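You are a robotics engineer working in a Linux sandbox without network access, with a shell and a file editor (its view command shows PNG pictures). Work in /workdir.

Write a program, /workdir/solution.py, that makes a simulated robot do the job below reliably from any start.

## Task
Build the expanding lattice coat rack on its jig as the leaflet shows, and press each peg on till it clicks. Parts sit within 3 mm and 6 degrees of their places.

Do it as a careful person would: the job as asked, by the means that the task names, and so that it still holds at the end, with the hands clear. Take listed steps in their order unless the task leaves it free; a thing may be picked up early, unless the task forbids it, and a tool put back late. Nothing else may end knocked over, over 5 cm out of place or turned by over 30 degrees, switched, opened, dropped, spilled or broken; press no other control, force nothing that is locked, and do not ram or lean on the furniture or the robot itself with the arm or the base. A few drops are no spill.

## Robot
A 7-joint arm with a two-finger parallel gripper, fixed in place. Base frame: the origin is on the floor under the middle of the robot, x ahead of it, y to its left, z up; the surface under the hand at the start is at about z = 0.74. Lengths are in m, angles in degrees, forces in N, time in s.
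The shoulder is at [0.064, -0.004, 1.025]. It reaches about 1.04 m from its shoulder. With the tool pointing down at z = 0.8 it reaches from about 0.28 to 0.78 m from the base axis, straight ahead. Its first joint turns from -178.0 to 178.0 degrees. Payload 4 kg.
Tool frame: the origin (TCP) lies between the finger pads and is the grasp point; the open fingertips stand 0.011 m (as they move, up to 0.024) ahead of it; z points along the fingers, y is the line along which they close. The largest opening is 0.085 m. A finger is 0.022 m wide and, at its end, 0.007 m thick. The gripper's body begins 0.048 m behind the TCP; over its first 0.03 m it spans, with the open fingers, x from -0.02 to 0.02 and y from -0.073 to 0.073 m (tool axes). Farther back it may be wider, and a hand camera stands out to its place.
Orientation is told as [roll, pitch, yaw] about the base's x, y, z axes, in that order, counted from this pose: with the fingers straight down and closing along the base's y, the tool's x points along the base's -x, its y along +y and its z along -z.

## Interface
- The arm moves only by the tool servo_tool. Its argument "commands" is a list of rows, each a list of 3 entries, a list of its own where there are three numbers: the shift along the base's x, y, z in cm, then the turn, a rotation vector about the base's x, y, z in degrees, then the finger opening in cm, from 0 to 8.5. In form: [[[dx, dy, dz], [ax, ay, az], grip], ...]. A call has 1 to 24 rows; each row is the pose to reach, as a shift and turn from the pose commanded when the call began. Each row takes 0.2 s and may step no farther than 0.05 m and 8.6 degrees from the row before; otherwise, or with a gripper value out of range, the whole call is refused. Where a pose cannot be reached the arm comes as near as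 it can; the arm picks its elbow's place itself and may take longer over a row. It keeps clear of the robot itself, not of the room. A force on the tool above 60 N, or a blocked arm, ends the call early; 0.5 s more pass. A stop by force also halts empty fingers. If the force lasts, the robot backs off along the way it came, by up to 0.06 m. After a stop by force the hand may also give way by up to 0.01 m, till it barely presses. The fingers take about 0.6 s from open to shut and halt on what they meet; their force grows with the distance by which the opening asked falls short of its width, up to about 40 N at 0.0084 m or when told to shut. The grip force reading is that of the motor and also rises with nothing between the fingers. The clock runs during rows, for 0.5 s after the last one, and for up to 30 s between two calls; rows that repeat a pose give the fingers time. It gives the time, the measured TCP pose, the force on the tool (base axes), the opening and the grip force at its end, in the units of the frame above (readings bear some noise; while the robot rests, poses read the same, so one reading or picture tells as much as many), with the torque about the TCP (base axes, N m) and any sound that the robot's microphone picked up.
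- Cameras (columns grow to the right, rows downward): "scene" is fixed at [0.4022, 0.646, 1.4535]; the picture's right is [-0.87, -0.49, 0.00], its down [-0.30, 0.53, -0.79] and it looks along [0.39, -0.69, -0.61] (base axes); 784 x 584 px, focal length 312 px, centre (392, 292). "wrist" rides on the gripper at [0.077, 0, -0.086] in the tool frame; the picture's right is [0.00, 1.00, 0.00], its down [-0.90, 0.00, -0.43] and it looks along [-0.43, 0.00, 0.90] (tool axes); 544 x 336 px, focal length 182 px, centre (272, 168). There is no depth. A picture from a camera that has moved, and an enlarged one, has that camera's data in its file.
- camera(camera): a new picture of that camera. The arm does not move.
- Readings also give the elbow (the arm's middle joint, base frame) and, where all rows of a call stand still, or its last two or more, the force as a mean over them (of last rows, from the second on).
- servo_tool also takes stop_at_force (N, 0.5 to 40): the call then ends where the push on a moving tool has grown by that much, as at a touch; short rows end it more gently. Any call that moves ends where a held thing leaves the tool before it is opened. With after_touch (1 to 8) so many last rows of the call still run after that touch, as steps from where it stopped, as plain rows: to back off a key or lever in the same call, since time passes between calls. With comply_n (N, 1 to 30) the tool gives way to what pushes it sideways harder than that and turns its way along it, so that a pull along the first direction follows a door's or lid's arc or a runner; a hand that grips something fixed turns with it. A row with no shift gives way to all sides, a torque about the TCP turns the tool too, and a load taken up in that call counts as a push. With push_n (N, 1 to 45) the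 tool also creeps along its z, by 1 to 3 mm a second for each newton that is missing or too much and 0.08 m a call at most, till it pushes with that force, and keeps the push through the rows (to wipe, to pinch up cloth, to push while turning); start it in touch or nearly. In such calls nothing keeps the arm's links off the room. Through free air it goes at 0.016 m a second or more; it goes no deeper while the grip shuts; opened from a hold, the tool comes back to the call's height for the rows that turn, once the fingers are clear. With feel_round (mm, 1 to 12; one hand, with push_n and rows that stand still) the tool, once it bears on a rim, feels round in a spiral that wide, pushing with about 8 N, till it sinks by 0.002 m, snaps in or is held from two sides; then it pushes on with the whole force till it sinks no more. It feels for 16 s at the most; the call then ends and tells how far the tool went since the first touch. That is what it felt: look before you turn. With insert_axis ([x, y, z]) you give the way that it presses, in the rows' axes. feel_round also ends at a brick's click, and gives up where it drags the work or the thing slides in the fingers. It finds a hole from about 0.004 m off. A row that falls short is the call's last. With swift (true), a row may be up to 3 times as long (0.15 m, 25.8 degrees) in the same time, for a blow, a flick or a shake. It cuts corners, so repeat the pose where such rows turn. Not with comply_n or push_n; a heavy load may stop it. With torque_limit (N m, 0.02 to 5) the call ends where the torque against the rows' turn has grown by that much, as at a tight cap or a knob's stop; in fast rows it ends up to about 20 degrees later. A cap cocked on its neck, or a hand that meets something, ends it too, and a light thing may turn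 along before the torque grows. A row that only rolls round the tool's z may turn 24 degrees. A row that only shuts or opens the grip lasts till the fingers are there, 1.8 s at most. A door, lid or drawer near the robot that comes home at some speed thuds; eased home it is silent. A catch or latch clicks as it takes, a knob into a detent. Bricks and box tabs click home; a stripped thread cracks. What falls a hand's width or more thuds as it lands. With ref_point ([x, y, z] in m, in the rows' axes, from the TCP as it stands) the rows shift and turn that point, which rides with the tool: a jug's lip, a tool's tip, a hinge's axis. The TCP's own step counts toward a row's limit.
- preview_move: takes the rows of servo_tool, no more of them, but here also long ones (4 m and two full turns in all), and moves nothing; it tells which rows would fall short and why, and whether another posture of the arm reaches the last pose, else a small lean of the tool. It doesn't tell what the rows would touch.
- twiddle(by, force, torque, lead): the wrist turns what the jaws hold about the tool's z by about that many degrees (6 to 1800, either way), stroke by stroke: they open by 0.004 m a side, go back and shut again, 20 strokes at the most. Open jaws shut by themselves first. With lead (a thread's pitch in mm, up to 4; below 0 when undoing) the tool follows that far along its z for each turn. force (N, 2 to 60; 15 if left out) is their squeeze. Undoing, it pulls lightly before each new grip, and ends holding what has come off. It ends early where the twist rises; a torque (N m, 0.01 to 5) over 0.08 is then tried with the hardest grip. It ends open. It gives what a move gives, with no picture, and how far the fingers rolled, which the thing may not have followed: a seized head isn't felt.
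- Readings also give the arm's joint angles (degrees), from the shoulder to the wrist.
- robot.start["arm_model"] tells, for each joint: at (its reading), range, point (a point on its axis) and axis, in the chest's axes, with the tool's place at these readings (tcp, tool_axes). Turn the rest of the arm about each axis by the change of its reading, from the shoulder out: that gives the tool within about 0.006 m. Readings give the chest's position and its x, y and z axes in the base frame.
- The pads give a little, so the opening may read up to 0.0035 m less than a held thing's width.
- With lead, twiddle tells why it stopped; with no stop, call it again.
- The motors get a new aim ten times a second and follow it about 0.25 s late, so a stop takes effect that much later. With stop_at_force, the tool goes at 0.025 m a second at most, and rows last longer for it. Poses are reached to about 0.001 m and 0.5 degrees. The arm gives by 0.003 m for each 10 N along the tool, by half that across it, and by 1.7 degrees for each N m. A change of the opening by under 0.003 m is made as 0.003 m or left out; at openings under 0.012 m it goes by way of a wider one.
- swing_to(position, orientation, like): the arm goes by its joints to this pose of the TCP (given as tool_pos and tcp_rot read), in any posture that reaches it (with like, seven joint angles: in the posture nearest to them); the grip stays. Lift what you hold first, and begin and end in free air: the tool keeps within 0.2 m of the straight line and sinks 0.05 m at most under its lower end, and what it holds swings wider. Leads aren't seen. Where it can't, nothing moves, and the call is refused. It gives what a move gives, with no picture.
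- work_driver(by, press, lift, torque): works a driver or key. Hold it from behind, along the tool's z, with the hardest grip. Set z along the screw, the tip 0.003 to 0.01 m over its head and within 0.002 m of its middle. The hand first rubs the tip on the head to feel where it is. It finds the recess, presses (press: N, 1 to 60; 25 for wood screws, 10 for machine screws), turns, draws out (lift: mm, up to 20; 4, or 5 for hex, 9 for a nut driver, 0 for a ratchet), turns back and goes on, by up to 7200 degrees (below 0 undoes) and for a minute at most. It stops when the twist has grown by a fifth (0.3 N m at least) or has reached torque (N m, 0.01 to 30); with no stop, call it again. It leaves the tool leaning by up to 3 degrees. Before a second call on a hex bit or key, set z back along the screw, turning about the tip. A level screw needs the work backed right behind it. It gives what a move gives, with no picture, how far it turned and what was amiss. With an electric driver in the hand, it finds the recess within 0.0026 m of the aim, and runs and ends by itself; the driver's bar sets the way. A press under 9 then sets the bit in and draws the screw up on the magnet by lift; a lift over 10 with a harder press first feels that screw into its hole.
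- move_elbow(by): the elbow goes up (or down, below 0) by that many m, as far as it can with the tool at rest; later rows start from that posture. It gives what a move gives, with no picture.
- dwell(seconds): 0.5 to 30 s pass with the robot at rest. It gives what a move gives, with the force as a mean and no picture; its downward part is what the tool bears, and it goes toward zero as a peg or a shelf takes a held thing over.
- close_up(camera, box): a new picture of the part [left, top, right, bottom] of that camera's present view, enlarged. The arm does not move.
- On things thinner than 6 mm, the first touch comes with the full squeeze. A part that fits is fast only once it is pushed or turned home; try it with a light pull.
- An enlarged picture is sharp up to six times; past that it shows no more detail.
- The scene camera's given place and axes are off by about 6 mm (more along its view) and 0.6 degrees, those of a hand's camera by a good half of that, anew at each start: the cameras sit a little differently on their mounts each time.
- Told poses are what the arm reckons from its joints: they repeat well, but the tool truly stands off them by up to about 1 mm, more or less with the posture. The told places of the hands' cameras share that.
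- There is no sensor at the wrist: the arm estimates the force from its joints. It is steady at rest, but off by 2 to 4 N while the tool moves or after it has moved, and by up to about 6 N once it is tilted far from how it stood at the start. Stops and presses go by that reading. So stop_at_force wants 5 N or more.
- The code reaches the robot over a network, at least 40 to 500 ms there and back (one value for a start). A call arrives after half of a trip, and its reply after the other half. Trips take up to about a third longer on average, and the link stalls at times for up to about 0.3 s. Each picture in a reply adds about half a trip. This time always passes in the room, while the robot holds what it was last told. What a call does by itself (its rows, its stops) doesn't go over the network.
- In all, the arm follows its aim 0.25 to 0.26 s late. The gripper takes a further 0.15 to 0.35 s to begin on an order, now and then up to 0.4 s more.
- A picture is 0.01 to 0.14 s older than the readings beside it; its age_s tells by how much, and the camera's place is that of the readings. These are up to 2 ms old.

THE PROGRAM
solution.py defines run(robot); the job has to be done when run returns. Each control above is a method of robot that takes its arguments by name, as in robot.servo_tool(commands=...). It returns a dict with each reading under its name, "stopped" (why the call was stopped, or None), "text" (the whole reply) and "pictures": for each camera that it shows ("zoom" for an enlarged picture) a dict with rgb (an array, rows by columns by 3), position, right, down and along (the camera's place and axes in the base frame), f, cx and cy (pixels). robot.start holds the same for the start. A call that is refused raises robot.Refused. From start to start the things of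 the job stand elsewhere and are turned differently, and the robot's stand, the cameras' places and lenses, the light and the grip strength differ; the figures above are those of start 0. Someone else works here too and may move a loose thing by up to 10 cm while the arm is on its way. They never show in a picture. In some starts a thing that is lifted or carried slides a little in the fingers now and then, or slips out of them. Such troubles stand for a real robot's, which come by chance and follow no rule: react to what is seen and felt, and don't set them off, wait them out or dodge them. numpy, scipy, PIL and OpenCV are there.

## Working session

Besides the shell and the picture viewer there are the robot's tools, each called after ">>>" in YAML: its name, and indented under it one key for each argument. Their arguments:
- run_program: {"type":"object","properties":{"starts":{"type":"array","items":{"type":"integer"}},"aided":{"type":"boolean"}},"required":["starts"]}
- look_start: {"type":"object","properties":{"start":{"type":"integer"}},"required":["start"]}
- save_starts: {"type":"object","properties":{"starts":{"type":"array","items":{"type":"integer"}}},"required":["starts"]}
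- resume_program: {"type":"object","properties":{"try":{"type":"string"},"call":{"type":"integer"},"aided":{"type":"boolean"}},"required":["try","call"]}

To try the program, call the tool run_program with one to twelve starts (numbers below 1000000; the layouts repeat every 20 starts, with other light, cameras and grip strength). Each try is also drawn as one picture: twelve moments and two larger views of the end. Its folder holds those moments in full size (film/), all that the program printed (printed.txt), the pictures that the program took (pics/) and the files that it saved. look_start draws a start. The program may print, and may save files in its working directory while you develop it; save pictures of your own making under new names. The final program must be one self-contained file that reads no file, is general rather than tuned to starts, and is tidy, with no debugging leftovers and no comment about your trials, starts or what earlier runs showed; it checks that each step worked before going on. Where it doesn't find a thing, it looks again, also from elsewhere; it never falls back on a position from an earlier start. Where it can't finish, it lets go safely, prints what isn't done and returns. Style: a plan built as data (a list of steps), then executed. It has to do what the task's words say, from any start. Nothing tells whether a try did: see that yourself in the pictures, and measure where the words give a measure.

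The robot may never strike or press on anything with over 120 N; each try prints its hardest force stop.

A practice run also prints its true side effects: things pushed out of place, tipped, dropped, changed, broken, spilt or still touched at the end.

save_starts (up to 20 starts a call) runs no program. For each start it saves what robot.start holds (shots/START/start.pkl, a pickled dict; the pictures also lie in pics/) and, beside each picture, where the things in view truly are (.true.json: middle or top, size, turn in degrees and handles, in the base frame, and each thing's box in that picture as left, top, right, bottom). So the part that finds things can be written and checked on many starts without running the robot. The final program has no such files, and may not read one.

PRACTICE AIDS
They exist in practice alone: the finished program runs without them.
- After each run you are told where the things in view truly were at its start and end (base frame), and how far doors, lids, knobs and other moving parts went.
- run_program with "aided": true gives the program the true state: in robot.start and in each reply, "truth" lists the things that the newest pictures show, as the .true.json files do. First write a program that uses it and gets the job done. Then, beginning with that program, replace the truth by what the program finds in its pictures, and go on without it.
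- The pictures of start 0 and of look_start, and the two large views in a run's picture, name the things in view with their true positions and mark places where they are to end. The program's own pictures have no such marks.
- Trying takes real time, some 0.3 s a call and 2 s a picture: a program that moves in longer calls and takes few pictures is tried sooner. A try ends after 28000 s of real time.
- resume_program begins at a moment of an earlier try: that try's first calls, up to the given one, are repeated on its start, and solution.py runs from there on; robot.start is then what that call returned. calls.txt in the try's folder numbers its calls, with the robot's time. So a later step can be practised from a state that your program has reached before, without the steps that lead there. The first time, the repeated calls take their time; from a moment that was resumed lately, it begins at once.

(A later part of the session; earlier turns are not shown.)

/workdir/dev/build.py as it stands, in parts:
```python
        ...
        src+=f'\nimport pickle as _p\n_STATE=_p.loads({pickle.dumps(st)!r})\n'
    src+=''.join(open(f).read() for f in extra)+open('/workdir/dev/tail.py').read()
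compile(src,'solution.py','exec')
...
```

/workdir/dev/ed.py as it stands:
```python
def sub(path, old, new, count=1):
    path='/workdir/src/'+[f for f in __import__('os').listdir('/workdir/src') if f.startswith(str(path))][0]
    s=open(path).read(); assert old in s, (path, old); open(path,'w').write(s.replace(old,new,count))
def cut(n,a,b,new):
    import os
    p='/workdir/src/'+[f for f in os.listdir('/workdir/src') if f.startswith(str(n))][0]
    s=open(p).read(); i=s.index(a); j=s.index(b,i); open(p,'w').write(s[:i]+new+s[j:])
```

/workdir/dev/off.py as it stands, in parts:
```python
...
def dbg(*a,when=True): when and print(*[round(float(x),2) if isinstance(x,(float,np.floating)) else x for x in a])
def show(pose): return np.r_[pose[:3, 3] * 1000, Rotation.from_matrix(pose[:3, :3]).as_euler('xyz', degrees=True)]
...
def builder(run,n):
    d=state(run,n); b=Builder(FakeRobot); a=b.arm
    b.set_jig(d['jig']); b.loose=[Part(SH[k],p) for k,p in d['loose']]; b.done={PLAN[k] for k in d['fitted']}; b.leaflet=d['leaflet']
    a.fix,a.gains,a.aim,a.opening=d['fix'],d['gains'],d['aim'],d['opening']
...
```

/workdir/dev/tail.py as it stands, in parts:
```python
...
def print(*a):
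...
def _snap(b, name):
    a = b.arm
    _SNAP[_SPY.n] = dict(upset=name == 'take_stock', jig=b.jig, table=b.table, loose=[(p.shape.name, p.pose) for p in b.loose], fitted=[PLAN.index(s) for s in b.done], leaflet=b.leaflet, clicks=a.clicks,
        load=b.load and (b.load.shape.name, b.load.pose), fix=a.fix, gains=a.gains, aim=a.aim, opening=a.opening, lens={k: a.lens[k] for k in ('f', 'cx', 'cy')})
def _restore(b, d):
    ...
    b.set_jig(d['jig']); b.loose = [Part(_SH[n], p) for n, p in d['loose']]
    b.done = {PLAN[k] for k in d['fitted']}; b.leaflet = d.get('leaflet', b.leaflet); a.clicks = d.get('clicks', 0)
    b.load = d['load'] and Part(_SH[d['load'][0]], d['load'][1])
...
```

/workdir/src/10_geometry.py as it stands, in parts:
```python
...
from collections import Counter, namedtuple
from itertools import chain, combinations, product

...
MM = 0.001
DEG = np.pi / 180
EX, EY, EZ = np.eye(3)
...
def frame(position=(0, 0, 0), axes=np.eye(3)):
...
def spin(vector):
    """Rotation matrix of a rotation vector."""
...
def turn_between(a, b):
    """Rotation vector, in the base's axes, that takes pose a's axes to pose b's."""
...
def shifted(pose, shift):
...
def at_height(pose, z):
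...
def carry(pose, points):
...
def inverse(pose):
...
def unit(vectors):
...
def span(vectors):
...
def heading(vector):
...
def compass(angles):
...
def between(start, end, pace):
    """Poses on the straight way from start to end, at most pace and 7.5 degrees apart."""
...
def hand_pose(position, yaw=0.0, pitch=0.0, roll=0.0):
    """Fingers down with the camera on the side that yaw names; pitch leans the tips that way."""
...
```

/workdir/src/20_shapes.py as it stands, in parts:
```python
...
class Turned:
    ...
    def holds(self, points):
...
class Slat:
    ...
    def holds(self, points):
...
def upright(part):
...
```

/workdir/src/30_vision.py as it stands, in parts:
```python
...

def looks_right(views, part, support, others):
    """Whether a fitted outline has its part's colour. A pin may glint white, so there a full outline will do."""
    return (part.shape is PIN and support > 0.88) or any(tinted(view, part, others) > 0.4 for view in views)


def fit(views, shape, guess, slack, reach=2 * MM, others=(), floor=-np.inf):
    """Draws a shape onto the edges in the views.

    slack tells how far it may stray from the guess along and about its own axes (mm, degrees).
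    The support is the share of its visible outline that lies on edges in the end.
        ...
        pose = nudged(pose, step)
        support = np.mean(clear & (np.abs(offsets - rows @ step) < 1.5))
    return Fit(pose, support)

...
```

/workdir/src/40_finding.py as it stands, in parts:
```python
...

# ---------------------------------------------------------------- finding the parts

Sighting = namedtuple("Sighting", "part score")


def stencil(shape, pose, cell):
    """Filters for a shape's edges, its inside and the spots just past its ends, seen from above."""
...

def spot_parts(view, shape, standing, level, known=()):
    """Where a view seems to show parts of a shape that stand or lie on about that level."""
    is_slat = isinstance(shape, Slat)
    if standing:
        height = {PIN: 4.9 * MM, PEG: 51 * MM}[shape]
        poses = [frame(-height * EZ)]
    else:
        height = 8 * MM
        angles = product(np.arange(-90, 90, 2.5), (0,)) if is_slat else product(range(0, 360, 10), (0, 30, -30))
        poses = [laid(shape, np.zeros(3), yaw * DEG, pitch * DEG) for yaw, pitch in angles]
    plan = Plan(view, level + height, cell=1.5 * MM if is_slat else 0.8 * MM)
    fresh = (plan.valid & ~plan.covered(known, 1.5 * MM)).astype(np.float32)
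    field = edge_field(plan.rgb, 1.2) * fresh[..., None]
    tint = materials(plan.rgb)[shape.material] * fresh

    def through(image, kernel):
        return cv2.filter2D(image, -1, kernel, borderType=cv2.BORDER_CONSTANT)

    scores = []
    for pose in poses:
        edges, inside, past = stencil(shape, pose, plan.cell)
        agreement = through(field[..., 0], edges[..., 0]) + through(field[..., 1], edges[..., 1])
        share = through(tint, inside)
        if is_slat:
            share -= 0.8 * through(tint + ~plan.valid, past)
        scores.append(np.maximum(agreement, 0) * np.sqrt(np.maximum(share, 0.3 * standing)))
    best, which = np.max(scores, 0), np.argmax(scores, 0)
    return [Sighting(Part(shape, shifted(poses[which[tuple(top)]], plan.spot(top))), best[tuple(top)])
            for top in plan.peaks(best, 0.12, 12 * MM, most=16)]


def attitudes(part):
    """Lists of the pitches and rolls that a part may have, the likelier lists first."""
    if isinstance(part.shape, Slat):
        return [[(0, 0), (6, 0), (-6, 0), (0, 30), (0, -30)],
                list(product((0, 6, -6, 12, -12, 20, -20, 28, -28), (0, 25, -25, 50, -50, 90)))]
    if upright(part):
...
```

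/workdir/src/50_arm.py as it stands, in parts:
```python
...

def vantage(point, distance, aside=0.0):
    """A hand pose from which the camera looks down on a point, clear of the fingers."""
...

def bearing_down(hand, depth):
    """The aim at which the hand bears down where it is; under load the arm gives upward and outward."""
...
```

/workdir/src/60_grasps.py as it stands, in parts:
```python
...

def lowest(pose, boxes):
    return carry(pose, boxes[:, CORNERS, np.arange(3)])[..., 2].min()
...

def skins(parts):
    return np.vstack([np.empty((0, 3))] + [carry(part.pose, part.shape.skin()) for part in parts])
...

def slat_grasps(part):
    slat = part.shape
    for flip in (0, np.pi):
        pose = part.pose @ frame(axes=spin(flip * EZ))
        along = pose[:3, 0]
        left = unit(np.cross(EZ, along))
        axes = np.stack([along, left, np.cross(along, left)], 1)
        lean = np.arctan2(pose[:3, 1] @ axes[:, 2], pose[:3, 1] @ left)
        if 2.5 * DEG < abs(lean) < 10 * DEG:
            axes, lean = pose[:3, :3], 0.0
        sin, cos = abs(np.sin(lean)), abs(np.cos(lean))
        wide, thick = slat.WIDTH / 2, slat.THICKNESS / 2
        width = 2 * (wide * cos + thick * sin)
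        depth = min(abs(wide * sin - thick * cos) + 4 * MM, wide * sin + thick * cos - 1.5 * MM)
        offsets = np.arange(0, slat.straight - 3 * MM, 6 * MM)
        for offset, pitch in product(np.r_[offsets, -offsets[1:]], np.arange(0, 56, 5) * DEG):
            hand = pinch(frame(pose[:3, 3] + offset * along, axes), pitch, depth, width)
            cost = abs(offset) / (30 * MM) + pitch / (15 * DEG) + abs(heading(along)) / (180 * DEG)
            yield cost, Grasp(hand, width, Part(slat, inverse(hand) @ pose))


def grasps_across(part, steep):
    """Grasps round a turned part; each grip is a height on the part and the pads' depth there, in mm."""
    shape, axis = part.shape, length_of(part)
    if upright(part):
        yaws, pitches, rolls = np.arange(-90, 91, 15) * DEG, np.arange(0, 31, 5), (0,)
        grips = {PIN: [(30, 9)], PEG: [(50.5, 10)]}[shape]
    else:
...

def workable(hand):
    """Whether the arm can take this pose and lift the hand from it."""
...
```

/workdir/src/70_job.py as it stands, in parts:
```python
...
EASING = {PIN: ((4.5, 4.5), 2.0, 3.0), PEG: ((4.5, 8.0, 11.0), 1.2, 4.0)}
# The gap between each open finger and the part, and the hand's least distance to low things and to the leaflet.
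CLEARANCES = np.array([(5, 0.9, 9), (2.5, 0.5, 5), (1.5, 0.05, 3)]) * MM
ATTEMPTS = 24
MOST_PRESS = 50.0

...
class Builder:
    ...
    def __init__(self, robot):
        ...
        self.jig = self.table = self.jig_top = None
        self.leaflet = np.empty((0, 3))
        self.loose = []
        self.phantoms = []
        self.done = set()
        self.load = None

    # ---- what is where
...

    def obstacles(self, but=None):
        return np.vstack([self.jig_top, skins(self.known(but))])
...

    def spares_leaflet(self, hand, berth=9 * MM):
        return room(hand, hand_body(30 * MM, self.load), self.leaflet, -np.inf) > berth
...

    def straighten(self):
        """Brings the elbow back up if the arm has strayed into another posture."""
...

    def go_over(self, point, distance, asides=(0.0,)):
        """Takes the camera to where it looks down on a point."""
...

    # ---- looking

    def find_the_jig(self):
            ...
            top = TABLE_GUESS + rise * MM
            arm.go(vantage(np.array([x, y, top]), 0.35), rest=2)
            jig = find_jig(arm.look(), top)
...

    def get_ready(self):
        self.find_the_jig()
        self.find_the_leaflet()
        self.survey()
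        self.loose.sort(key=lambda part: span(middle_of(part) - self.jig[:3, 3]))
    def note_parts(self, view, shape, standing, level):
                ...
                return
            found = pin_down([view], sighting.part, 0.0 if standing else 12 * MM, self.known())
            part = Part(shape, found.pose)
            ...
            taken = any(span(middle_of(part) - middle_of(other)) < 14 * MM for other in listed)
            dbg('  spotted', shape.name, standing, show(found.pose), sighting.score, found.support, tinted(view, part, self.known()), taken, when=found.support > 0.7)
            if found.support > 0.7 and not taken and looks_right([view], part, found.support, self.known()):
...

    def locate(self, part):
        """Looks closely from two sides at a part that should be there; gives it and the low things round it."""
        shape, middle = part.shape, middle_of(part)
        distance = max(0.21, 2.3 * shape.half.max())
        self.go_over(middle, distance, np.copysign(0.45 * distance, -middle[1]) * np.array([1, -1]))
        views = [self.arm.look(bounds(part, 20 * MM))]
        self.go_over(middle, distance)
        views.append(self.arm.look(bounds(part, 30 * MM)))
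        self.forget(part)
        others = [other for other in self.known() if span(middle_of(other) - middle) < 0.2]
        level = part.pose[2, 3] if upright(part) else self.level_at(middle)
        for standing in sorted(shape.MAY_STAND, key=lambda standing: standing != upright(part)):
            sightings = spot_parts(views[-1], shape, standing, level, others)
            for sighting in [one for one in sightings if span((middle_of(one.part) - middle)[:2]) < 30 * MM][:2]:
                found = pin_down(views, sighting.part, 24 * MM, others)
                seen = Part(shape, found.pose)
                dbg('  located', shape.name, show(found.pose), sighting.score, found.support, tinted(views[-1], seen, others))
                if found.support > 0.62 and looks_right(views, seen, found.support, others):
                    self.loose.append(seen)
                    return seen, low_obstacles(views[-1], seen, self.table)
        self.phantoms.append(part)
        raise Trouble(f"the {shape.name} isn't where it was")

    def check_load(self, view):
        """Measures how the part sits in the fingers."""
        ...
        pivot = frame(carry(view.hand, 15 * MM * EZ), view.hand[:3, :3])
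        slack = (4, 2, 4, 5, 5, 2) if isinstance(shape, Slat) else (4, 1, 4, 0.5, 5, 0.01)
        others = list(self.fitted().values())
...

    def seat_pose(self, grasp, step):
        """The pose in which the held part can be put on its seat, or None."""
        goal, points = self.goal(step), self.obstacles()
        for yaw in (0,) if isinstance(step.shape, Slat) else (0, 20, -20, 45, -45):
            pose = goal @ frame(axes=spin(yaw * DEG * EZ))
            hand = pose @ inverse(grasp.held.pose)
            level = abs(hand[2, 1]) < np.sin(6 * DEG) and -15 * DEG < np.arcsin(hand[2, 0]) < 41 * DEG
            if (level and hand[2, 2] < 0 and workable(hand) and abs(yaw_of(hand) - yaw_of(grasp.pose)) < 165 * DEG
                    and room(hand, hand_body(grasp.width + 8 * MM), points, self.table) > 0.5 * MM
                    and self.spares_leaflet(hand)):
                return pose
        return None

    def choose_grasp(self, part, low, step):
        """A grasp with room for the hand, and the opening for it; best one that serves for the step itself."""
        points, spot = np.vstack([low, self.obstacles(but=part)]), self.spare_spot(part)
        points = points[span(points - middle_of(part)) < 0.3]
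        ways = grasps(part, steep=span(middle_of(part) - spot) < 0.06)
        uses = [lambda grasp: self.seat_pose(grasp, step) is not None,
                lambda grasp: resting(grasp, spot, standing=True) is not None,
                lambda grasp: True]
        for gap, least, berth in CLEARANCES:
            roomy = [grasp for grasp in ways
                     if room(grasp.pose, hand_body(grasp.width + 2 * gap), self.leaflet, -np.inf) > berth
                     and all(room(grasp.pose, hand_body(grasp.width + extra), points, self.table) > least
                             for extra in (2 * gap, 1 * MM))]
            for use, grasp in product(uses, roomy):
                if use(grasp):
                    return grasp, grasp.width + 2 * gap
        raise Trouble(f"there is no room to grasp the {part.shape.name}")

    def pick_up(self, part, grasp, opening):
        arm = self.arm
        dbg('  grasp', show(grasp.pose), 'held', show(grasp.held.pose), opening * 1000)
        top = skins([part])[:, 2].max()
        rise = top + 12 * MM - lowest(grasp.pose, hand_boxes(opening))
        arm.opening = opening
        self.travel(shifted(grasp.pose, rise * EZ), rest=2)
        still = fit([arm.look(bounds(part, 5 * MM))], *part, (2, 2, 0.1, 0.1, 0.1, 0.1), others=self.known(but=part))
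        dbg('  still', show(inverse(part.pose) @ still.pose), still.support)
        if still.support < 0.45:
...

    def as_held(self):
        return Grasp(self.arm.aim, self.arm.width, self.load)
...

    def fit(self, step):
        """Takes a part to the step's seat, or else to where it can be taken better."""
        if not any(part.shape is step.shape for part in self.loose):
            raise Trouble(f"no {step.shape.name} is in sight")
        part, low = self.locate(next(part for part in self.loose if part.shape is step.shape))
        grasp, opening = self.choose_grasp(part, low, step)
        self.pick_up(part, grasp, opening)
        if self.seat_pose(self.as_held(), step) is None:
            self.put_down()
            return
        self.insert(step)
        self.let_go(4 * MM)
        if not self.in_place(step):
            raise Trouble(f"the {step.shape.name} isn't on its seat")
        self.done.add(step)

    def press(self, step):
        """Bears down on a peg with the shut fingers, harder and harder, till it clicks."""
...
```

View /tmp/a.png

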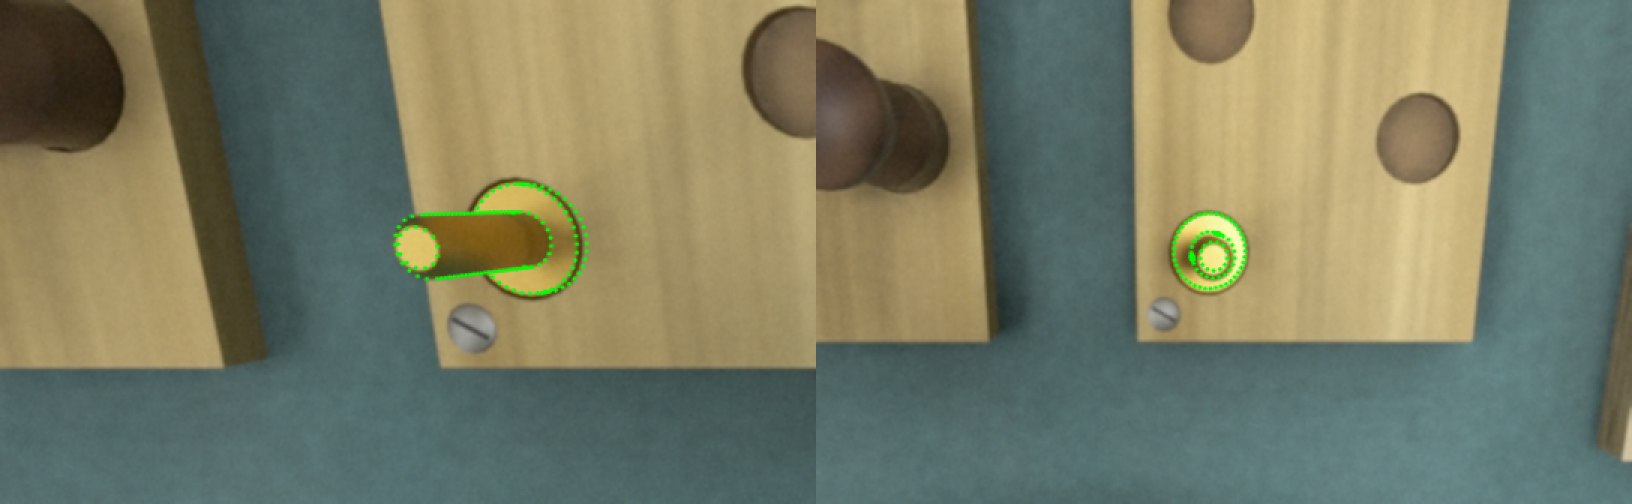

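```bash
cd /workdir && cp -r src /tmp/src_017 && python - <<'EOF'
exec(open('dev/ed.py').read())
# --- vision: tolerance between views, colour check
sub(30,'''        support = np.mean(clear & (np.abs(offsets - rows @ step) < 1.5))
''','''        support = np.mean(clear & (np.abs(offsets - rows @ step) < 0.7 + 0.8 * len(views)))
''')
cut(30,'def looks_right','def fit(','''def looks_right(views, part, support, others):
    """Whether a fitted outline has its part's colour. A standing pin may glint white; a full outline will do then."""
    share = max(tinted(view, part, others) for view in views)
    if part.shape is PIN and upright(part):
        return share > 0.4 or support > 0.88
    return share > 0.72


''')
# --- finding: one list of peaks for each pitch; the table's edge
cut(40,'def spot_parts','def attitudes','''def spot_parts(view, shape, standing, level, known=()):
    """Where a view seems to show parts of a shape that stand or lie on about that level, the likeliest first."""
    is_slat = isinstance(shape, Slat)
    if standing:
        height = {PIN: 4.9 * MM, PEG: 51 * MM}[shape]
        families = [[frame(-height * EZ)]]
    else:
        height = 8 * MM
        yaws, pitches = (np.arange(-90, 90, 2.5), (0,)) if is_slat else (range(0, 360, 10), (0, 30, -30))
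        families = [[laid(shape, np.zeros(3), yaw * DEG, pitch * DEG) for yaw in yaws] for pitch in pitches]
    plan = Plan(view, level + height, cell=1.5 * MM if is_slat else 0.8 * MM)
    fresh = (plan.valid & ~plan.covered(known, 1.5 * MM)).astype(np.float32)
    field = edge_field(plan.rgb, 1.2) * fresh[..., None]
    tint = materials(plan.rgb)[shape.material] * fresh

    def through(image, kernel):
        return cv2.filter2D(image, -1, kernel, borderType=cv2.BORDER_CONSTANT)

    def likeness(pose):
        edges, inside, past = stencil(shape, pose, plan.cell)
        agreement = through(field[..., 0], edges[..., 0]) + through(field[..., 1], edges[..., 1])
        share = through(tint, inside)
        if is_slat:
            share -= 0.8 * through(tint + ~plan.valid, past)
        return np.maximum(agreement, 0) * np.maximum(share, 0.3 * standing) ** (0.5 if standing or is_slat else 1)

    sightings = []
    for poses in families:
        scores = [likeness(pose) for pose in poses]
        best, which = np.max(scores, 0), np.argmax(scores, 0)
        sightings += [(best[tuple(top)], Part(shape, shifted(poses[which[tuple(top)]], plan.spot(top))))
                      for top in plan.peaks(best, 0.12, 12 * MM)]
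    return [part for _, part in sorted(sightings, key=lambda pair: -pair[0])[:16]]


''')
sub(40,'''Sighting = namedtuple("Sighting", "part score")


''','')
sub(40,'''

# ---------------------------------------------------------------- finding the parts
''','''

def find_side(view, z, side):
    """The y at which the table ends on the left (side 1) or on the right (side -1), or as far as it is seen."""
    plan = Plan(view, z, cell=2 * MM)
    table = (materials(plan.rgb)["table"] & plan.valid).astype(np.uint8)
    table = cv2.morphologyEx(table, cv2.MORPH_OPEN, np.ones((5, 5))) > 0
    outmost = np.where(table, side * plan.points[..., 1], -np.inf).max(1)
    return side * np.percentile(outmost[table.any(1)], 60) if table.any() else view.eye[1]


# ---------------------------------------------------------------- finding the parts
''')
# --- arm: vantages
cut(50,'def vantage','def bearing_down','''def pitch_of(hand):
    return np.arcsin(hand[2, 0])


def vantages(point, distance, asides, awkward=lambda pitch: abs(pitch - 6 * DEG)):
    """Hand poses within reach from which the camera looks down on a point past the fingers, the best first."""
    for scale, aside, pitch in product((1, 1.3, 1.6, 2), asides, sorted(np.arange(-30, 50, 5) * DEG, key=awkward)):
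        pose = hand_pose((0, 0, 0), pitch=pitch)
        ray = pose[:3, :3] @ spin(-6.5 * DEG * EY) @ EZ
        pose = shifted(pose, point + scale * distance * (aside * EY - ray) - carry(pose, MOUNT[:3, 3]))
        if within_reach(pose, 5 * MM):
            yield pose


''')
# --- grasps
cut(60,'def lowest','def skins','''def corners(pose, boxes):
    return carry(pose, boxes[:, CORNERS, np.arange(3)])


def lowest(pose, boxes):
    return corners(pose, boxes)[..., 2].min()


def room(pose, boxes, points, floor):
    """The least distance from boxes that ride with a pose to some points and to the floor, up to 25 mm."""
    least = 25 * MM
    for (low, high), ends in zip(boxes, corners(pose, boxes)):
        near = points[points[:, 2] > ends[:, 2].min() - least]
        local = carry(inverse(pose), near[((near > ends.min(0) - least) & (near < ends.max(0) + least)).all(1)])
        gaps = span(np.maximum(np.maximum(low - local, local - high), 0))
        least = min(gaps.min(initial=least), ends[:, 2].min() - floor)
        if least <= 0:
            break
    return least


''')
cut(60,'def slat_grasps','def grasps_across','''def slat_grasps(part):
    """Grasps across a slat's width. The hand may roll against the slat, to reach farther or to spare the wall."""
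    slat = part.shape
    wide, thick = slat.WIDTH / 2, slat.THICKNESS / 2
    for flip, roll in product((0, np.pi), np.array([0, 7, -7, 14, -14, 21, -21]) * DEG):
        pose = part.pose @ frame(axes=spin(flip * EZ))
        along = pose[:3, 0]
        left = unit(np.cross(EZ, along))
        axes = np.stack([along, left, np.cross(along, left)], 1) @ spin(roll * EX)
        lean = np.arctan2(pose[:3, 1] @ axes[:, 2], pose[:3, 1] @ axes[:, 1])
        if abs(lean) < 4 * DEG:
            pose, lean = frame(pose[:3, 3], axes), 0.0
        sin, cos = abs(np.sin(lean)), abs(np.cos(lean))
        width, shoulder = 2 * (wide * cos + thick * sin), thick * cos - wide * sin
        depths = [min(abs(shoulder) + 4 * MM, wide * sin + thick * cos - 1.5 * MM)]
        depths += [4 * MM - shoulder] * (4 * MM - shoulder < depths[0] - 1 * MM).item()
        coarse = 2 if roll else 1
        offsets = np.arange(0, slat.straight - 3 * MM, 6 * MM)[::coarse]
        for offset, pitch, (rank, depth) in product(np.r_[offsets, -offsets[1:]], np.arange(0, 56, 5)[::coarse] * DEG,
                                                    enumerate(depths)):
            hand = pinch(frame(pose[:3, 3] + offset * along, axes), pitch, depth, width)
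            cost = (abs(offset) / (30 * MM) + pitch / (15 * DEG) + abs(heading(along)) / (180 * DEG)
                    + abs(roll) / (7 * DEG) + 4 * rank)
            yield cost, Grasp(hand, width, Part(slat, inverse(hand) @ pose))


''')
sub(60,'''def workable(hand):''','''def drags(part, points, goal):
    """Pairs of hand poses between which the shut fingertips could drag a lying part, the most promising first.

    A drag should lead past these points, away from them and toward the goal.
    """
    shape, skin, middle = part.shape, skins([part]), middle_of(part)
    is_slat = isinstance(shape, Slat)
    crest = middle + shape.half[2] * EZ if is_slat else skin[skin[:, 2] > skin[:, 2].max() - 0.3 * MM].mean(0)
    ledges = points[(points[:, 2] > skin[:, 2].min() + 3 * MM) & (span(points - middle) < 0.2)]
    sides = carry(inverse(part.pose), np.vstack([ledges - down * MM * EZ for down in (0, 4, 8)]))
    nearest = cKDTree(np.vstack([ledges[:, :2], [np.full(2, 9.0)]]))
    axis = unit(length_of(part) * [1, 1, 0])
    ranked = []
    for way, length in product(compass(heading(axis) + np.arange(0, 360, 30) * DEG), (20, 40, 70)):
        rolling = 0 if is_slat else way - (way @ axis) * axis
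        if span(np.atleast_1d(rolling)) * length > 21:
            continue
        shift = (way - rolling / 2) * length * MM
        snags = max(shape.holds(sides - share * shift @ part.pose[:3, :3]).sum() for share in np.linspace(0, 1, 8))
        clear = np.minimum(nearest.query((skin + shift)[:, :2])[0], 20 * MM).mean()
        cost = snags / 10 - clear / (3 * MM) + span(middle + shift - goal) / (30 * MM)
        for turn, pitch in product((0, 30, -30, 60, -60, 90, -90), (0, 15, 30, 45)):
            start = pinch(frame(crest, spin((heading(crest) + turn * DEG) * EZ)), pitch * DEG, 0, 0)
            ranked.append((cost + abs(turn) / 200 + pitch / 30, start, shifted(start, way * length * MM)))
    return [ends for _, *ends in sorted(ranked, key=lambda entry: entry[0]) if all(map(workable, ends))]


def workable(hand):''')
# --- job
sub(70,'''ATTEMPTS = 24
''','''# How far the wrist stays inside the table's sides, and how far the hand may overhang them; a wall may stand there.
WRIST_INSIDE, OVERHANG = 40 * MM, 38 * MM
ATTEMPTS = 24
''')
sub(70,'''        self.leaflet = np.empty((0, 3))
        self.loose = []
        self.phantoms = []
''','''        self.leaflet = np.empty((0, 3))
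        self.sides = [-np.inf, np.inf]
        self.loose = []
        self.phantoms = []
        self.tried = []
''')
cut(70,'    def spares_leaflet','    def straighten','''    def spares_room(self, hand, berth=9 * MM, opening=30 * MM):
        """Whether the hand keeps off the leaflet, and off whatever stands beside the table."""
        (right, left), body = self.sides, hand_body(opening, self.load)
        wrist, across = carry(hand, -WRIST_BACK * EZ)[1], corners(hand, body)[..., 1]
        beyond = max(right - across.min() - OVERHANG, across.max() - left - OVERHANG,
                     right - wrist + WRIST_INSIDE, wrist - left + WRIST_INSIDE)
        return beyond < max(0, 6 * MM - berth) and room(hand, body, self.leaflet, -np.inf) > berth

    def is_new(self, hand):
        """Whether nothing was tried from about this pose since the last step was done."""
        return all(span((hand - other)[:3, 3]) > 10 * MM or span(turn_between(hand, other)) > 9 * DEG
                   for other in self.tried)

    # ---- moving

    def travel(self, pose, rest=0):
        """Goes to a pose: up as far as needed, across, if need be round the leaflet, and down."""
        arm, points = self.arm, self.obstacles()
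        boxes = hand_body(max(arm.width, arm.opening), self.load)
        berth = 2.5 * MM if self.spares_room(arm.aim, 2.6 * MM) else -np.inf

        def free(hand):
            return (within_reach(hand, -8 * MM) and room(hand, boxes, points, self.jig[2, 3]) > 9 * MM
                    and self.spares_room(hand, berth))

        levels = min(arm.aim[2, 3], pose[2, 3]) + np.arange(0, 200, 5) * MM
        for level, lane in product(levels, self.jig[0, 3] + LANES):
            start, end = (at_height(one, max(one[2, 3], level)) for one in (arm.aim, pose))
            stops = [start, *(shifted(one, (np.clip(one[0, 3], *lane) - one[0, 3]) * EX) for one in (start, end)
                              if not lane[0] <= one[0, 3] <= lane[1]), end]
            way = chain([end, start], *(between(a, b, 12 * MM) for a, b in zip(stops, stops[1:])))
            if all(map(free, way)):
                break
        else:
            raise Trouble("there is no free way for the hand")
        if start[2, 3] > arm.aim[2, 3]:
            arm.go(start, 15 * MM)
        pace = 30 * MM if self.load else 45 * MM
        for stop in stops[1:-1]:
            arm.go(stop, pace)
        if end[2, 3] > pose[2, 3]:
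            arm.go(end, pace)
            pace = 15 * MM
        arm.go(pose, pace, rest)

''')
EOF
grep -n "berth" src/70_job.py
```

```text
120:    def spares_room(self, hand, berth=9 * MM, opening=30 * MM):
126:        return beyond < max(0, 6 * MM - berth) and room(hand, body, self.leaflet, -np.inf) > berth
139:        berth = 2.5 * MM if self.spares_room(arm.aim, 2.6 * MM) else -np.inf
143:                    and self.spares_room(hand, berth))
361:        for gap, least, berth in CLEARANCES:
363:                     if room(grasp.pose, hand_body(grasp.width + 2 * gap), self.leaflet, -np.inf) > berth
```

```bash
cd /workdir && python - <<'EOF'
exec(open('dev/ed.py').read())
sub(70,'''# How far the wrist stays inside the table's sides, and how far the hand may overhang them; a wall may stand there.
WRIST_INSIDE, OVERHANG = 40 * MM, 38 * MM
''','''# Walls and other furniture may stand this near to the table's sides; the wrist needs this much room round its middle.
SIDE_GAP, WRIST_GIRTH = 45 * MM, 76 * MM
''')
sub(70,"the hand's least distance to low things and to the leaflet.","the hand's least distance to low things and to tall ones.")
cut(70,'    def spares_room','    def is_new','''    def leeway(self, hand, opening=30 * MM):
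        """How far the hand keeps off the leaflet, and off whatever may stand beside the table."""
        (right, left), body = self.sides, hand_body(opening, self.load)
        wrist = carry(hand, -WRIST_BACK * EZ)[1]
        across = np.r_[corners(hand, body)[..., 1].ravel(), wrist - WRIST_GIRTH, wrist + WRIST_GIRTH]
        beside = min(across.min() - right, left - across.max()) + SIDE_GAP
        return min(beside, room(hand, body, self.leaflet, -np.inf))

''')
sub(70,"        berth = 2.5 * MM if self.spares_room(arm.aim, 2.6 * MM) else -np.inf\n","        berth = min(6 * MM, self.leeway(arm.aim), max(self.leeway(pose), 2 * MM)) - 1 * MM\n")
sub(70,"and self.spares_room(hand, berth))","and self.leeway(hand) > berth)")
cut(70,'    def go_over(','    # ---- looking','''    def viewpoint(self, point, distance, asides=(0, 0.2, -0.2, 0.4, -0.4), **pitches):
        """A free hand pose from which the camera looks down on a point."""
        points, boxes = self.obstacles(), hand_body(WIDE_OPEN)
        for hand in vantages(point, distance, asides, **pitches):
            if self.leeway(hand, WIDE_OPEN) > 15 * MM and room(hand, boxes, points, self.jig[2, 3]) > 12 * MM:
                return hand
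        raise Trouble("there is no place for the camera")

    def go_over(self, point, distance):
        self.travel(self.viewpoint(point, distance), rest=2)

''')
sub(70,"arm.go(vantage(np.array([x, y, top]), 0.35), rest=2)","arm.go(next(vantages(np.array([x, y, top]), 0.35, [0])), rest=2)")
sub(70,'''    def get_ready(self):
        self.find_the_jig()
        self.find_the_leaflet()
''','''    def find_the_sides(self):
        for index, side in enumerate((-1, 1)):
            self.go_over(carry(self.jig, [-0.1, side * 0.28, 0]), 0.34)
            self.sides[index] = find_side(self.arm.look(), self.table, side)
        dbg('sides', *self.sides)

    def get_ready(self):
        self.find_the_jig()
        self.find_the_leaflet()
        self.find_the_sides()
''')
sub(70,"found = pin_down([view], sighting.part, 0.0","found = pin_down([view], sighting, 0.0")
sub(70,"show(found.pose), sighting.score, found.support, tinted(view,","show(found.pose), 0, found.support, tinted(view,")
cut(70,'    def locate(','    def check_load','''    def locate(self, part):
        """Looks closely from two sides at a part that should be there; gives it and the low things round it."""
        shape, middle = part.shape, middle_of(part)
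        distance = max(0.21, 2.7 * shape.half.max())
        over = self.viewpoint(middle, distance)
        askance = self.viewpoint(middle, distance, np.copysign(0.4, -middle[1]) * np.array([1, -1]),
                                 awkward=lambda pitch: abs(abs(pitch - pitch_of(over) - 1 * DEG) - 15 * DEG))
        views = []
        for hand, margin in ((askance, 22 * MM), (over, 30 * MM)):
            self.travel(hand, rest=2)
            views.append(self.arm.look(bounds(part, margin)))
        self.forget(part)
        seen = recognise(views, part, self.level_at(middle), self.near(middle))
        if seen is None:
            self.phantoms.append(part)
            raise Trouble(f"the {shape.name} isn't where it was")
        sunk = max(0.0, self.table - skins([seen])[:, 2].min())
        seen = Part(shape, shifted(seen.pose, sunk * EZ))
        self.loose.insert(0, seen)
        return seen, low_obstacles(views[-1], seen, self.table)

''')
sub(70,'''    def obstacles(self, but=None):''','''    def near(self, point):
        return [part for part in self.known() if span(middle_of(part) - point) < 0.2]

    def obstacles(self, but=None):''')
sub(70,"slack = (4, 2, 4, 5, 5, 2) if","slack = (4, 2, 4, 0.7, 5, 2) if")
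cut(70,'    def seat_pose(','    def as_held','''    def seat_pose(self, grasp, step):
        """The pose in which the held part can be put on its seat, or None."""
        is_slat = isinstance(step.shape, Slat)
        if is_slat and abs(grasp.width - Slat.WIDTH) > 0.8 * MM:
            return None
        for yaw in (0,) if is_slat else (0, 20, -20, 45, -45):
            pose = self.goal(step) @ frame(axes=spin(yaw * DEG * EZ))
            hand = pose @ inverse(grasp.held.pose)
            level = abs(hand[2, 1]) < np.sin(3 * DEG) and -15 * DEG < pitch_of(hand) < 41 * DEG and hand[2, 2] < 0
            if (level and workable(hand) and abs(yaw_of(hand) - yaw_of(grasp.pose)) < 165 * DEG
                    and self.leeway(hand) > 9 * MM
                    and room(hand, hand_body(grasp.width + 8 * MM), self.obstacles(), self.table) > 0.5 * MM):
                return pose
        return None

    def choose_grasp(self, part, points, step):
        """A grasp with room for the hand, best one that serves for the step itself, and the opening for it."""
        spot = self.spare_spot(part)
        ways = [grasp for grasp in grasps(part, steep=span(middle_of(part) - spot) < 0.06) if self.is_new(grasp.pose)]
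        uses = [lambda grasp: self.seat_pose(grasp, step) is not None,
                lambda grasp: resting(grasp, spot, standing=True) is not None,
                lambda grasp: True]

        @cache
        def roomy(index, gap, least, berth):
            hand, width, _ = ways[index]
            return (all(room(hand, hand_body(width + extra), points, self.table) > least for extra in (2 * gap, MM))
                    and self.leeway(hand, width + 2 * gap) > berth)

        for (gap, *limits), use, (index, grasp) in product(CLEARANCES, uses, enumerate(ways)):
            if roomy(index, gap, *limits) and use(grasp):
                return grasp, grasp.width + 2 * gap
        return None

    def drag(self, part, points):
        """Drags a lying part that can't be grasped where it is a little way, under the shut fingertips."""
        arm, body = self.arm, hand_body(0)
        for start, end in () if upright(part) else drags(part, points, self.spare_spot(part)):
            if self.is_new(end) and all(self.leeway(hand, 0) > 9 * MM and room(hand, body, points, self.table) > 1 * MM
                                        for hand in [start, *between(start, end, 10 * MM)]):
                break
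        else:
            raise Trouble(f"there is no room to grasp the {part.shape.name}")
        dbg('  drag', show(start), show(end))
        self.tried.append(end)
        arm.opening = 0
        self.travel(shifted(start, 25 * MM * EZ), rest=3)
        arm.go(shifted(start, 5 * MM * EZ), 10 * MM)
        arm.feel(shifted(start, -3 * MM * EZ), 5, 2 * MM)
        dbg('  touched', show(inverse(start) @ arm.pose), arm.force)
        arm.feel(shifted(arm.aim, (end - start)[:3, 3] - 0.5 * MM * EZ), 12)
        dbg('  dragged', show(inverse(end) @ arm.pose), arm.force)
        shift = (arm.pose - start)[:3, 3] * [1, 1, 0]
        arm.go(shifted(arm.aim, 25 * MM * EZ), 6 * MM)
        self.forget(part)
        self.loose.insert(0, Part(part.shape, shifted(part.pose, 0.75 * shift)))

    def pick_up(self, part, grasp, opening):
        arm = self.arm
        dbg('  grasp', show(grasp.pose), 'held', show(grasp.held.pose), opening * 1000)
        up = EZ - grasp.pose[2, 1] * grasp.pose[:3, 1]
        up /= up[2]
        rise = skins([part])[:, 2].max() + 12 * MM - lowest(grasp.pose, hand_boxes(opening))
        self.tried.append(grasp.pose)
        arm.opening = opening
        self.travel(shifted(grasp.pose, rise * up), rest=2)
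        still = fit([arm.look(bounds(part, 5 * MM))], *part, (2, 2, 0.1, 0.1, 0.1, 0.1), others=self.known(but=part))
        dbg('  still', show(inverse(part.pose) @ still.pose), still.support)
        if still.support < 0.45:
            raise Trouble(f"the {part.shape.name} has moved")
        arm.go(shifted(grasp.pose, 8 * MM * up), 10 * MM)
        if arm.feel(grasp.pose, 12) and arm.pose[2, 3] > grasp.pose[2, 3] + 2 * MM:
            arm.go(shifted(grasp.pose, rise * up), 10 * MM)
            raise Trouble(f"the fingers met something beside the {part.shape.name}")
        arm.grip(0)
        dbg('  gripped', arm.width * 1000, show(inverse(grasp.pose) @ arm.pose))
        held = inverse(arm.pose) @ grasp.pose @ grasp.held.pose
        if isinstance(part.shape, Slat) and abs(arm.width - Slat.THICKNESS) < 2.5 * MM:
            held = frame(held[:3, 3], np.stack([held[:3, 0], np.cross(EY, held[:3, 0]), EY], 1))
        elif not -4.5 * MM < arm.width - grasp.width < 3 * MM:
            arm.grip(opening)
            arm.go(shifted(grasp.pose, rise * up), 10 * MM)
            raise Trouble(f"the {part.shape.name} isn't properly between the fingers")
        self.tried.pop()
        self.forget(part)
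        self.load = Part(part.shape, held)
        arm.go(shifted(arm.aim, 12 * MM * EZ), 5 * MM)

''')
cut(70,'''        if not any(part.shape is step.shape for part in self.loose):''','''        if self.seat_pose(self.as_held(), step) is None:
            self.put_down()''','''        if not any(part.shape is step.shape for part in self.loose):
            raise Trouble(f"no {step.shape.name} is in sight")
        part, low = self.locate(next(part for part in self.loose if part.shape is step.shape))
        points = np.vstack([low, self.obstacles(but=part)])
        points = points[span(points - middle_of(part)) < 0.25]
        choice = self.choose_grasp(part, points, step)
        if choice is None:
            self.drag(part, points)
            return
        self.pick_up(part, *choice)
''')
sub(70,'''        self.loose.insert(0, seen)
        return seen, low''','''        self.loose.append(seen)
        return seen, low''')
sub(70,'''            raise Trouble(f"the {step.shape.name} isn't on its seat")
        self.done.add(step)
''','''            raise Trouble(f"the {step.shape.name} isn't on its seat")
        self.done.add(step)
        self.tried = []
''')
sub(10,"from itertools","from functools import cache\nfrom itertools")
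s=open('src/40_finding.py').read()
s+='''

def recognise(views, part, level, others):
    """The part as it truly stands or lies near where it is thought to be, or None if the views don't show it."""
    shape, middle = part.shape, middle_of(part)

    def guesses():
        yield part
        for standing in sorted(shape.MAY_STAND, key=lambda standing: standing != upright(part)):
            sightings = spot_parts(views[-1], shape, standing, part.pose[2, 3] if upright(part) else level, others)
            yield from [one for one in sightings if span((middle_of(one) - middle)[:2]) < 35 * MM][:4]

    best, least = None, 0.65
    for guess in guesses():
        found = pin_down(views, guess, 24 * MM, others)
        seen = Part(shape, found.pose)
        dbg('  located', shape.name, show(found.pose), 0, found.support, tinted(views[-1], seen, others))
        if found.support > least and looks_right(views, seen, found.support, others):
            best, least = seen, found.support
        if least > 0.86:
            break
    return best
'''
open('src/40_finding.py','w').write(s)
# dev helpers
t=open('dev/tail.py').read()
t=t.replace("leaflet=b.leaflet, clicks","leaflet=b.leaflet, sides=list(b.sides), clicks").replace("a.clicks = d.get('clicks', 0)","a.clicks = d.get('clicks', 0); b.sides = d.get('sides', [-.525, .475])")
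open('dev/tail.py','w').write(t)
t=open('dev/off.py').read()
t=t.replace("b.leaflet=d['leaflet']","b.leaflet=d['leaflet']; b.sides=d.get('sides',[-.525,.475])")
open('dev/off.py','w').write(t)
EOF
grep -n "spares_leaflet\|vantage(\|sighting\.\|arcsin" src/*.py
cat > /tmp/t4.py <<'EOF'
exec(open('/workdir/dev/off.py').read())
import time
b,V=builder('017_start4',279)
print('sides',[find_side(V[n],b.table,s) for n,s in ((28,-1),(26,1))])
for run,n0,a,c in (('017_start19',44,46,48),('017_start19',191,193,195),('017_start19',236,238,240),('017_start19',295,297,299),('017_start6',154,156,158),('016_start9',124,126,128),('016_start9',136,138,140)):
    b,V=builder(run,n0); step=next(s for s in PLAN if s not in b.done)
    part=next(p for p in b.loose if p.shape is step.shape); b.forget(part); mid=middle_of(part)
    t=time.time(); s=recognise([V[a],V[c]],part,b.level_at(mid),b.near(mid)); print(run,c,'->',s and show(s.pose),round(time.time()-t,1))
EOF
python /tmp/t4.py
```

```text
src/50_arm.py:88:    return np.arcsin(hand[2, 0])
sides [np.float64(-0.5343534318420596), np.float64(0.48305179676543203)]
  located pin [ 649.75  -25.82  760.09 -177.65   35.56  -83.12] 0 0.74 0.67
  located pin [650.03 -25.85 759.98 179.53  35.21 -84.04] 0 0.74 0.66
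  located pin [648.4   20.8  764.75 176.9   82.48  89.89] 0 0.96 1.0
017_start19 48 -> [648.4   20.8  764.75 176.9   82.48  89.89] 3.7
  located pin [650.11 -26.22 759.66 177.85  33.09 -87.55] 0 0.8 0.64
  located pin [650.11 -26.22 759.63 179.86  33.53 -83.95] 0 0.78 0.65
  located pin [650.11 -26.22 759.63 179.86  33.53 -83.95] 0 0.78 0.65
  located pin [648.4   20.83 763.76 177.56  82.51  89.91] 0 0.96 1.0
017_start19 195 -> [648.4   20.83 763.76 177.56  82.51  89.91] 5.2
  located pin [595.85 237.4  746.78   0.07   0.06   0.  ] 0 0.75 0.75
  located pin [595.84 237.41 746.78   0.07   0.07   0.  ] 0 0.78 0.76
  located pin [ 573.02  243.04  763.95  178.61   84.3  -178.71] 0 0.48 0.23
  located pin [ 581.24  248.14  745.69 -177.49   36.31  159.91] 0 0.47 0.55
017_start19 240 -> [595.84 237.41 746.78   0.07   0.07   0.  ] 4.4
  located pin [ 450.14   -6.37  748.73 -180.     82.86   89.81] 0 0.96 0.94
017_start19 299 -> [ 450.14   -6.37  748.73 -180.     82.86   89.81] 0.3
  located long slat [ 627.15 -229.01  755.42   -0.99    0.02   -9.09] 0 1.0 0.98
017_start6 158 -> [ 627.15 -229.01  755.42   -0.99    0.02   -9.09] 1.4
  located pin [689.96 138.86 746.4    0.42  68.38  87.  ] 0 0.51 0.68
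  located pin [ 693.01  182.77  762.2  -179.91   60.32   84.84] 0 1.0 1.0
016_start9 128 -> [ 693.01  182.77  762.2  -179.91   60.32   84.84] 3.7
  located pin [692.14 180.03 720.16  -0.02   0.14  -0.  ] 0 0.34 1.0
  located pin [665.2  192.88 750.72   0.06   0.02   0.  ] 0 0.46 0.01
  located pin [709.56 192.62 751.81  -0.03  -0.    -0.  ] 0 0.37 0.0
  located pin [692.26 182.95 715.24   0.04   0.     0.  ] 0 0.42 0.95
  located pin [690.28 154.37 730.24  -0.02   0.23  -0.  ] 0 0.39 0.84
  located pin [693.06 182.69 762.31 178.47  60.16  83.03] 0 0.96 1.0
016_start9 140 -> [693.06 182.69 762.31 178.47  60.16  83.03] 2.9
```

```bash
cd /workdir && sed -i 's/SIDE_GAP, WRIST_GIRTH = 45 \* MM/SIDE_GAP, WRIST_GIRTH = 35 * MM/' src/70_job.py && sed -i 's/\[-.525, \?.475\]/[-.534,.483]/' dev/off.py dev/tail.py && cat > /tmp/t4.py <<'EOF'
exec(open('/workdir/dev/off.py').read())
import time
for run,n0,a,c in (('017_start4',275,277,279),('017_start19',467,469,471),('017_start6',184,186,188),('017_start6',154,156,158),('017_start19',431,433,435),('017_start19',449,451,453),('016_start7',259,261,263),('016_start7',298,301,303)):
    b,V=builder(run,n0); step=next(s for s in PLAN if s not in b.done)
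    part=next(p for p in b.loose if p.shape is step.shape); b.forget(part); mid=middle_of(part)
    s=recognise([V[a],V[c]],part,b.level_at(mid),b.near(mid)); b.loose.append(s)
    t=time.time()
    points=np.vstack([low_obstacles(V[c],s,b.table),b.obstacles(but=s)]); points=points[span(points-middle_of(s))<.25]
    g=b.choose_grasp(s,points,step)
    print(run,c,g and (show(g[0].pose),'held',show(g[0].held.pose),round(g[1]*1000,1),b.seat_pose(g[0],step) is not None,carry(g[0].pose,-WRIST_BACK*EZ)),round(time.time()-t,1))
    t=time.time();over=b.viewpoint(mid,max(.21,2.7*s.shape.half.max()));print('   view',show(over),round(time.time()-t,1))
    t=time.time();D=drags(s,points,b.spare_spot(s));print('   drag',show(D[0][0]),show(D[0][1]),round(time.time()-t,1))
EOF
python /tmp/t4.py
```

```text
  located short slat [ 785.38 -450.3   753.69   20.13   -5.11   16.21] 0 0.99 0.99
017_start4 279 (array([ 778.45, -449.66,  773.95,  171.49,  -34.86,   20.47]), 'held', array([  -6.43,    0.  ,   20.44, -152.87,  -30.  ,    0.  ]), np.float64(34.1), False, array([ 0.6 , -0.47,  1.03])) 0.4
   view [ 692.36 -449.86  850.1   180.    -20.      0.  ] 0.0
   drag [ 783.63 -449.3   784.18  180.    -30.    -29.83] [ 716.41 -468.84  784.18  180.    -30.    -29.83] 0.1
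  located short slat [ 773.43 -427.71  755.83   -0.5    -0.3    28.53] 0 0.98 0.99
017_start19 471 (array([ 766.89, -423.19,  774.3 ,  158.69,   -9.63,   32.15]), 'held', array([   0.  ,    0.  ,   20.11, -159.5 ,  -10.  ,    0.  ]), np.float64(34.1), False, array([ 0.67, -0.35,  1.06])) 0.3
   view [ 690.75 -427.92  859.62  180.    -15.      0.  ] 0.0
   drag [ 771.67 -426.74  786.32  180.    -30.    -28.94] [ 738.23 -365.24  786.32  180.    -30.    -28.94] 0.1
  located long slat [449.57 -24.02 745.05  -7.9   -0.39 -89.53] 0 1.0 0.98
017_start6 188 (array([452.51, -23.83, 769.05, 173.  ,  -0.39, -89.53]), 'held', array([  0.  ,   0.  ,  24.18, 180.  ,   0.  ,   0.  ]), np.float64(32.0), True, array([ 0.49, -0.02,  1.08])) 1.0
   view [426.81 -23.82 963.49 180.     5.     0.  ] 0.0
   drag [449.57 -24.02 773.13 180.     0.    -3.06] [469.57 -23.86 773.13 180.     0.    -3.06] 0.2
  located long slat [ 627.15 -229.01  755.42   -0.99    0.02   -9.09] 0 1.0 0.98
017_start6 158 (array([ 627.16, -229.01,  775.1 ,  180.  ,    0.02,   -9.09]), 'held', array([  0.  ,   0.  ,  19.68, 180.  ,   0.  ,   0.  ]), np.float64(32.0), True, array([ 0.63, -0.23,  1.08])) 0.3
   view [ 567.55 -228.06  965.38  180.     -5.      0.  ] 0.0
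   drag [ 627.15 -229.01  783.51  180.      0.    -20.06] [ 558.03 -217.95  783.51  180.      0.    -20.06] 0.2
  located short slat [ 587.65 -453.12  752.32   34.94    0.08   -0.1 ] 0 0.99 1.0
017_start19 435 (array([ 587.67, -453.12,  769.22,  180.  ,    0.08,   -0.1 ]), 'held', array([  -0.  ,    0.  ,   16.89, -145.06,    0.  ,    0.  ]), np.float64(33.8), False, array([ 0.59, -0.45,  1.08])) 0.8
   view [ 525.1  -453.35  866.49  180.     -5.      0.  ] 0.0
   drag [ 587.65 -453.12  780.41  180.      0.    -37.63] [ 517.65 -452.99  780.41  180.      0.    -37.63] 0.1
  located short slat [456.1  -24.89 745.03  -2.3   -0.14 -89.33] 0 1.0 0.98
017_start19 453 (array([456.1 , -24.84, 764.71, 180.  ,  -0.14, -89.33]), 'held', array([ -0.  ,   0.  ,  19.68, 180.  ,   0.  ,   0.  ]), np.float64(32.0), True, array([ 0.46, -0.02,  1.07])) 0.2
   view [396.8  -25.06 873.43 180.     0.     0.  ] 0.0
   drag [456.1  -24.89 773.11 180.     0.    -3.12] [436.1  -25.13 773.11 180.     0.    -3.12] 0.2
  located short slat [ 616.78 -453.92  751.08   36.36    0.      1.19] 0 1.0 1.0
016_start7 263 (array([ 615.25, -453.95,  768.56,  180.  ,   -5.  ,    1.19]), 'held', array([   0.  ,    0.  ,   17.54, -143.64,   -5.  ,    0.  ]), np.float64(33.6), False, array([ 0.59, -0.45,  1.08])) 0.4
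   view [ 552.93 -454.87  864.51  180.     -5.      0.  ] 0.0
   drag [ 620.53 -456.68  781.22  180.    -15.    -36.35] [ 550.54 -458.13  781.22  180.    -15.    -36.35] 0.1
  located short slat [ 820.08 -441.74  754.32   -0.11    7.73   -2.21] 0 0.99 0.98
016_start7 303 (array([ 786.22, -440.43,  780.44,  180.  ,  -32.27,   -2.21]), 'held', array([ 14.7 ,   0.  ,  40.18, 180.  , -40.  ,   0.  ]), np.float64(32.0), True, array([ 0.62, -0.43,  1.04])) 0.2
   view [ 723.67 -446.72  830.04  180.    -25.      0.  ] 0.0
   drag [ 812.56 -437.69  783.42  180.    -45.    -28.31] [ 750.63 -470.32  783.42  180.    -45.    -28.31] 0.1
```

```bash
cd /workdir && python dev/build.py dev
```

```text
(no output)
```

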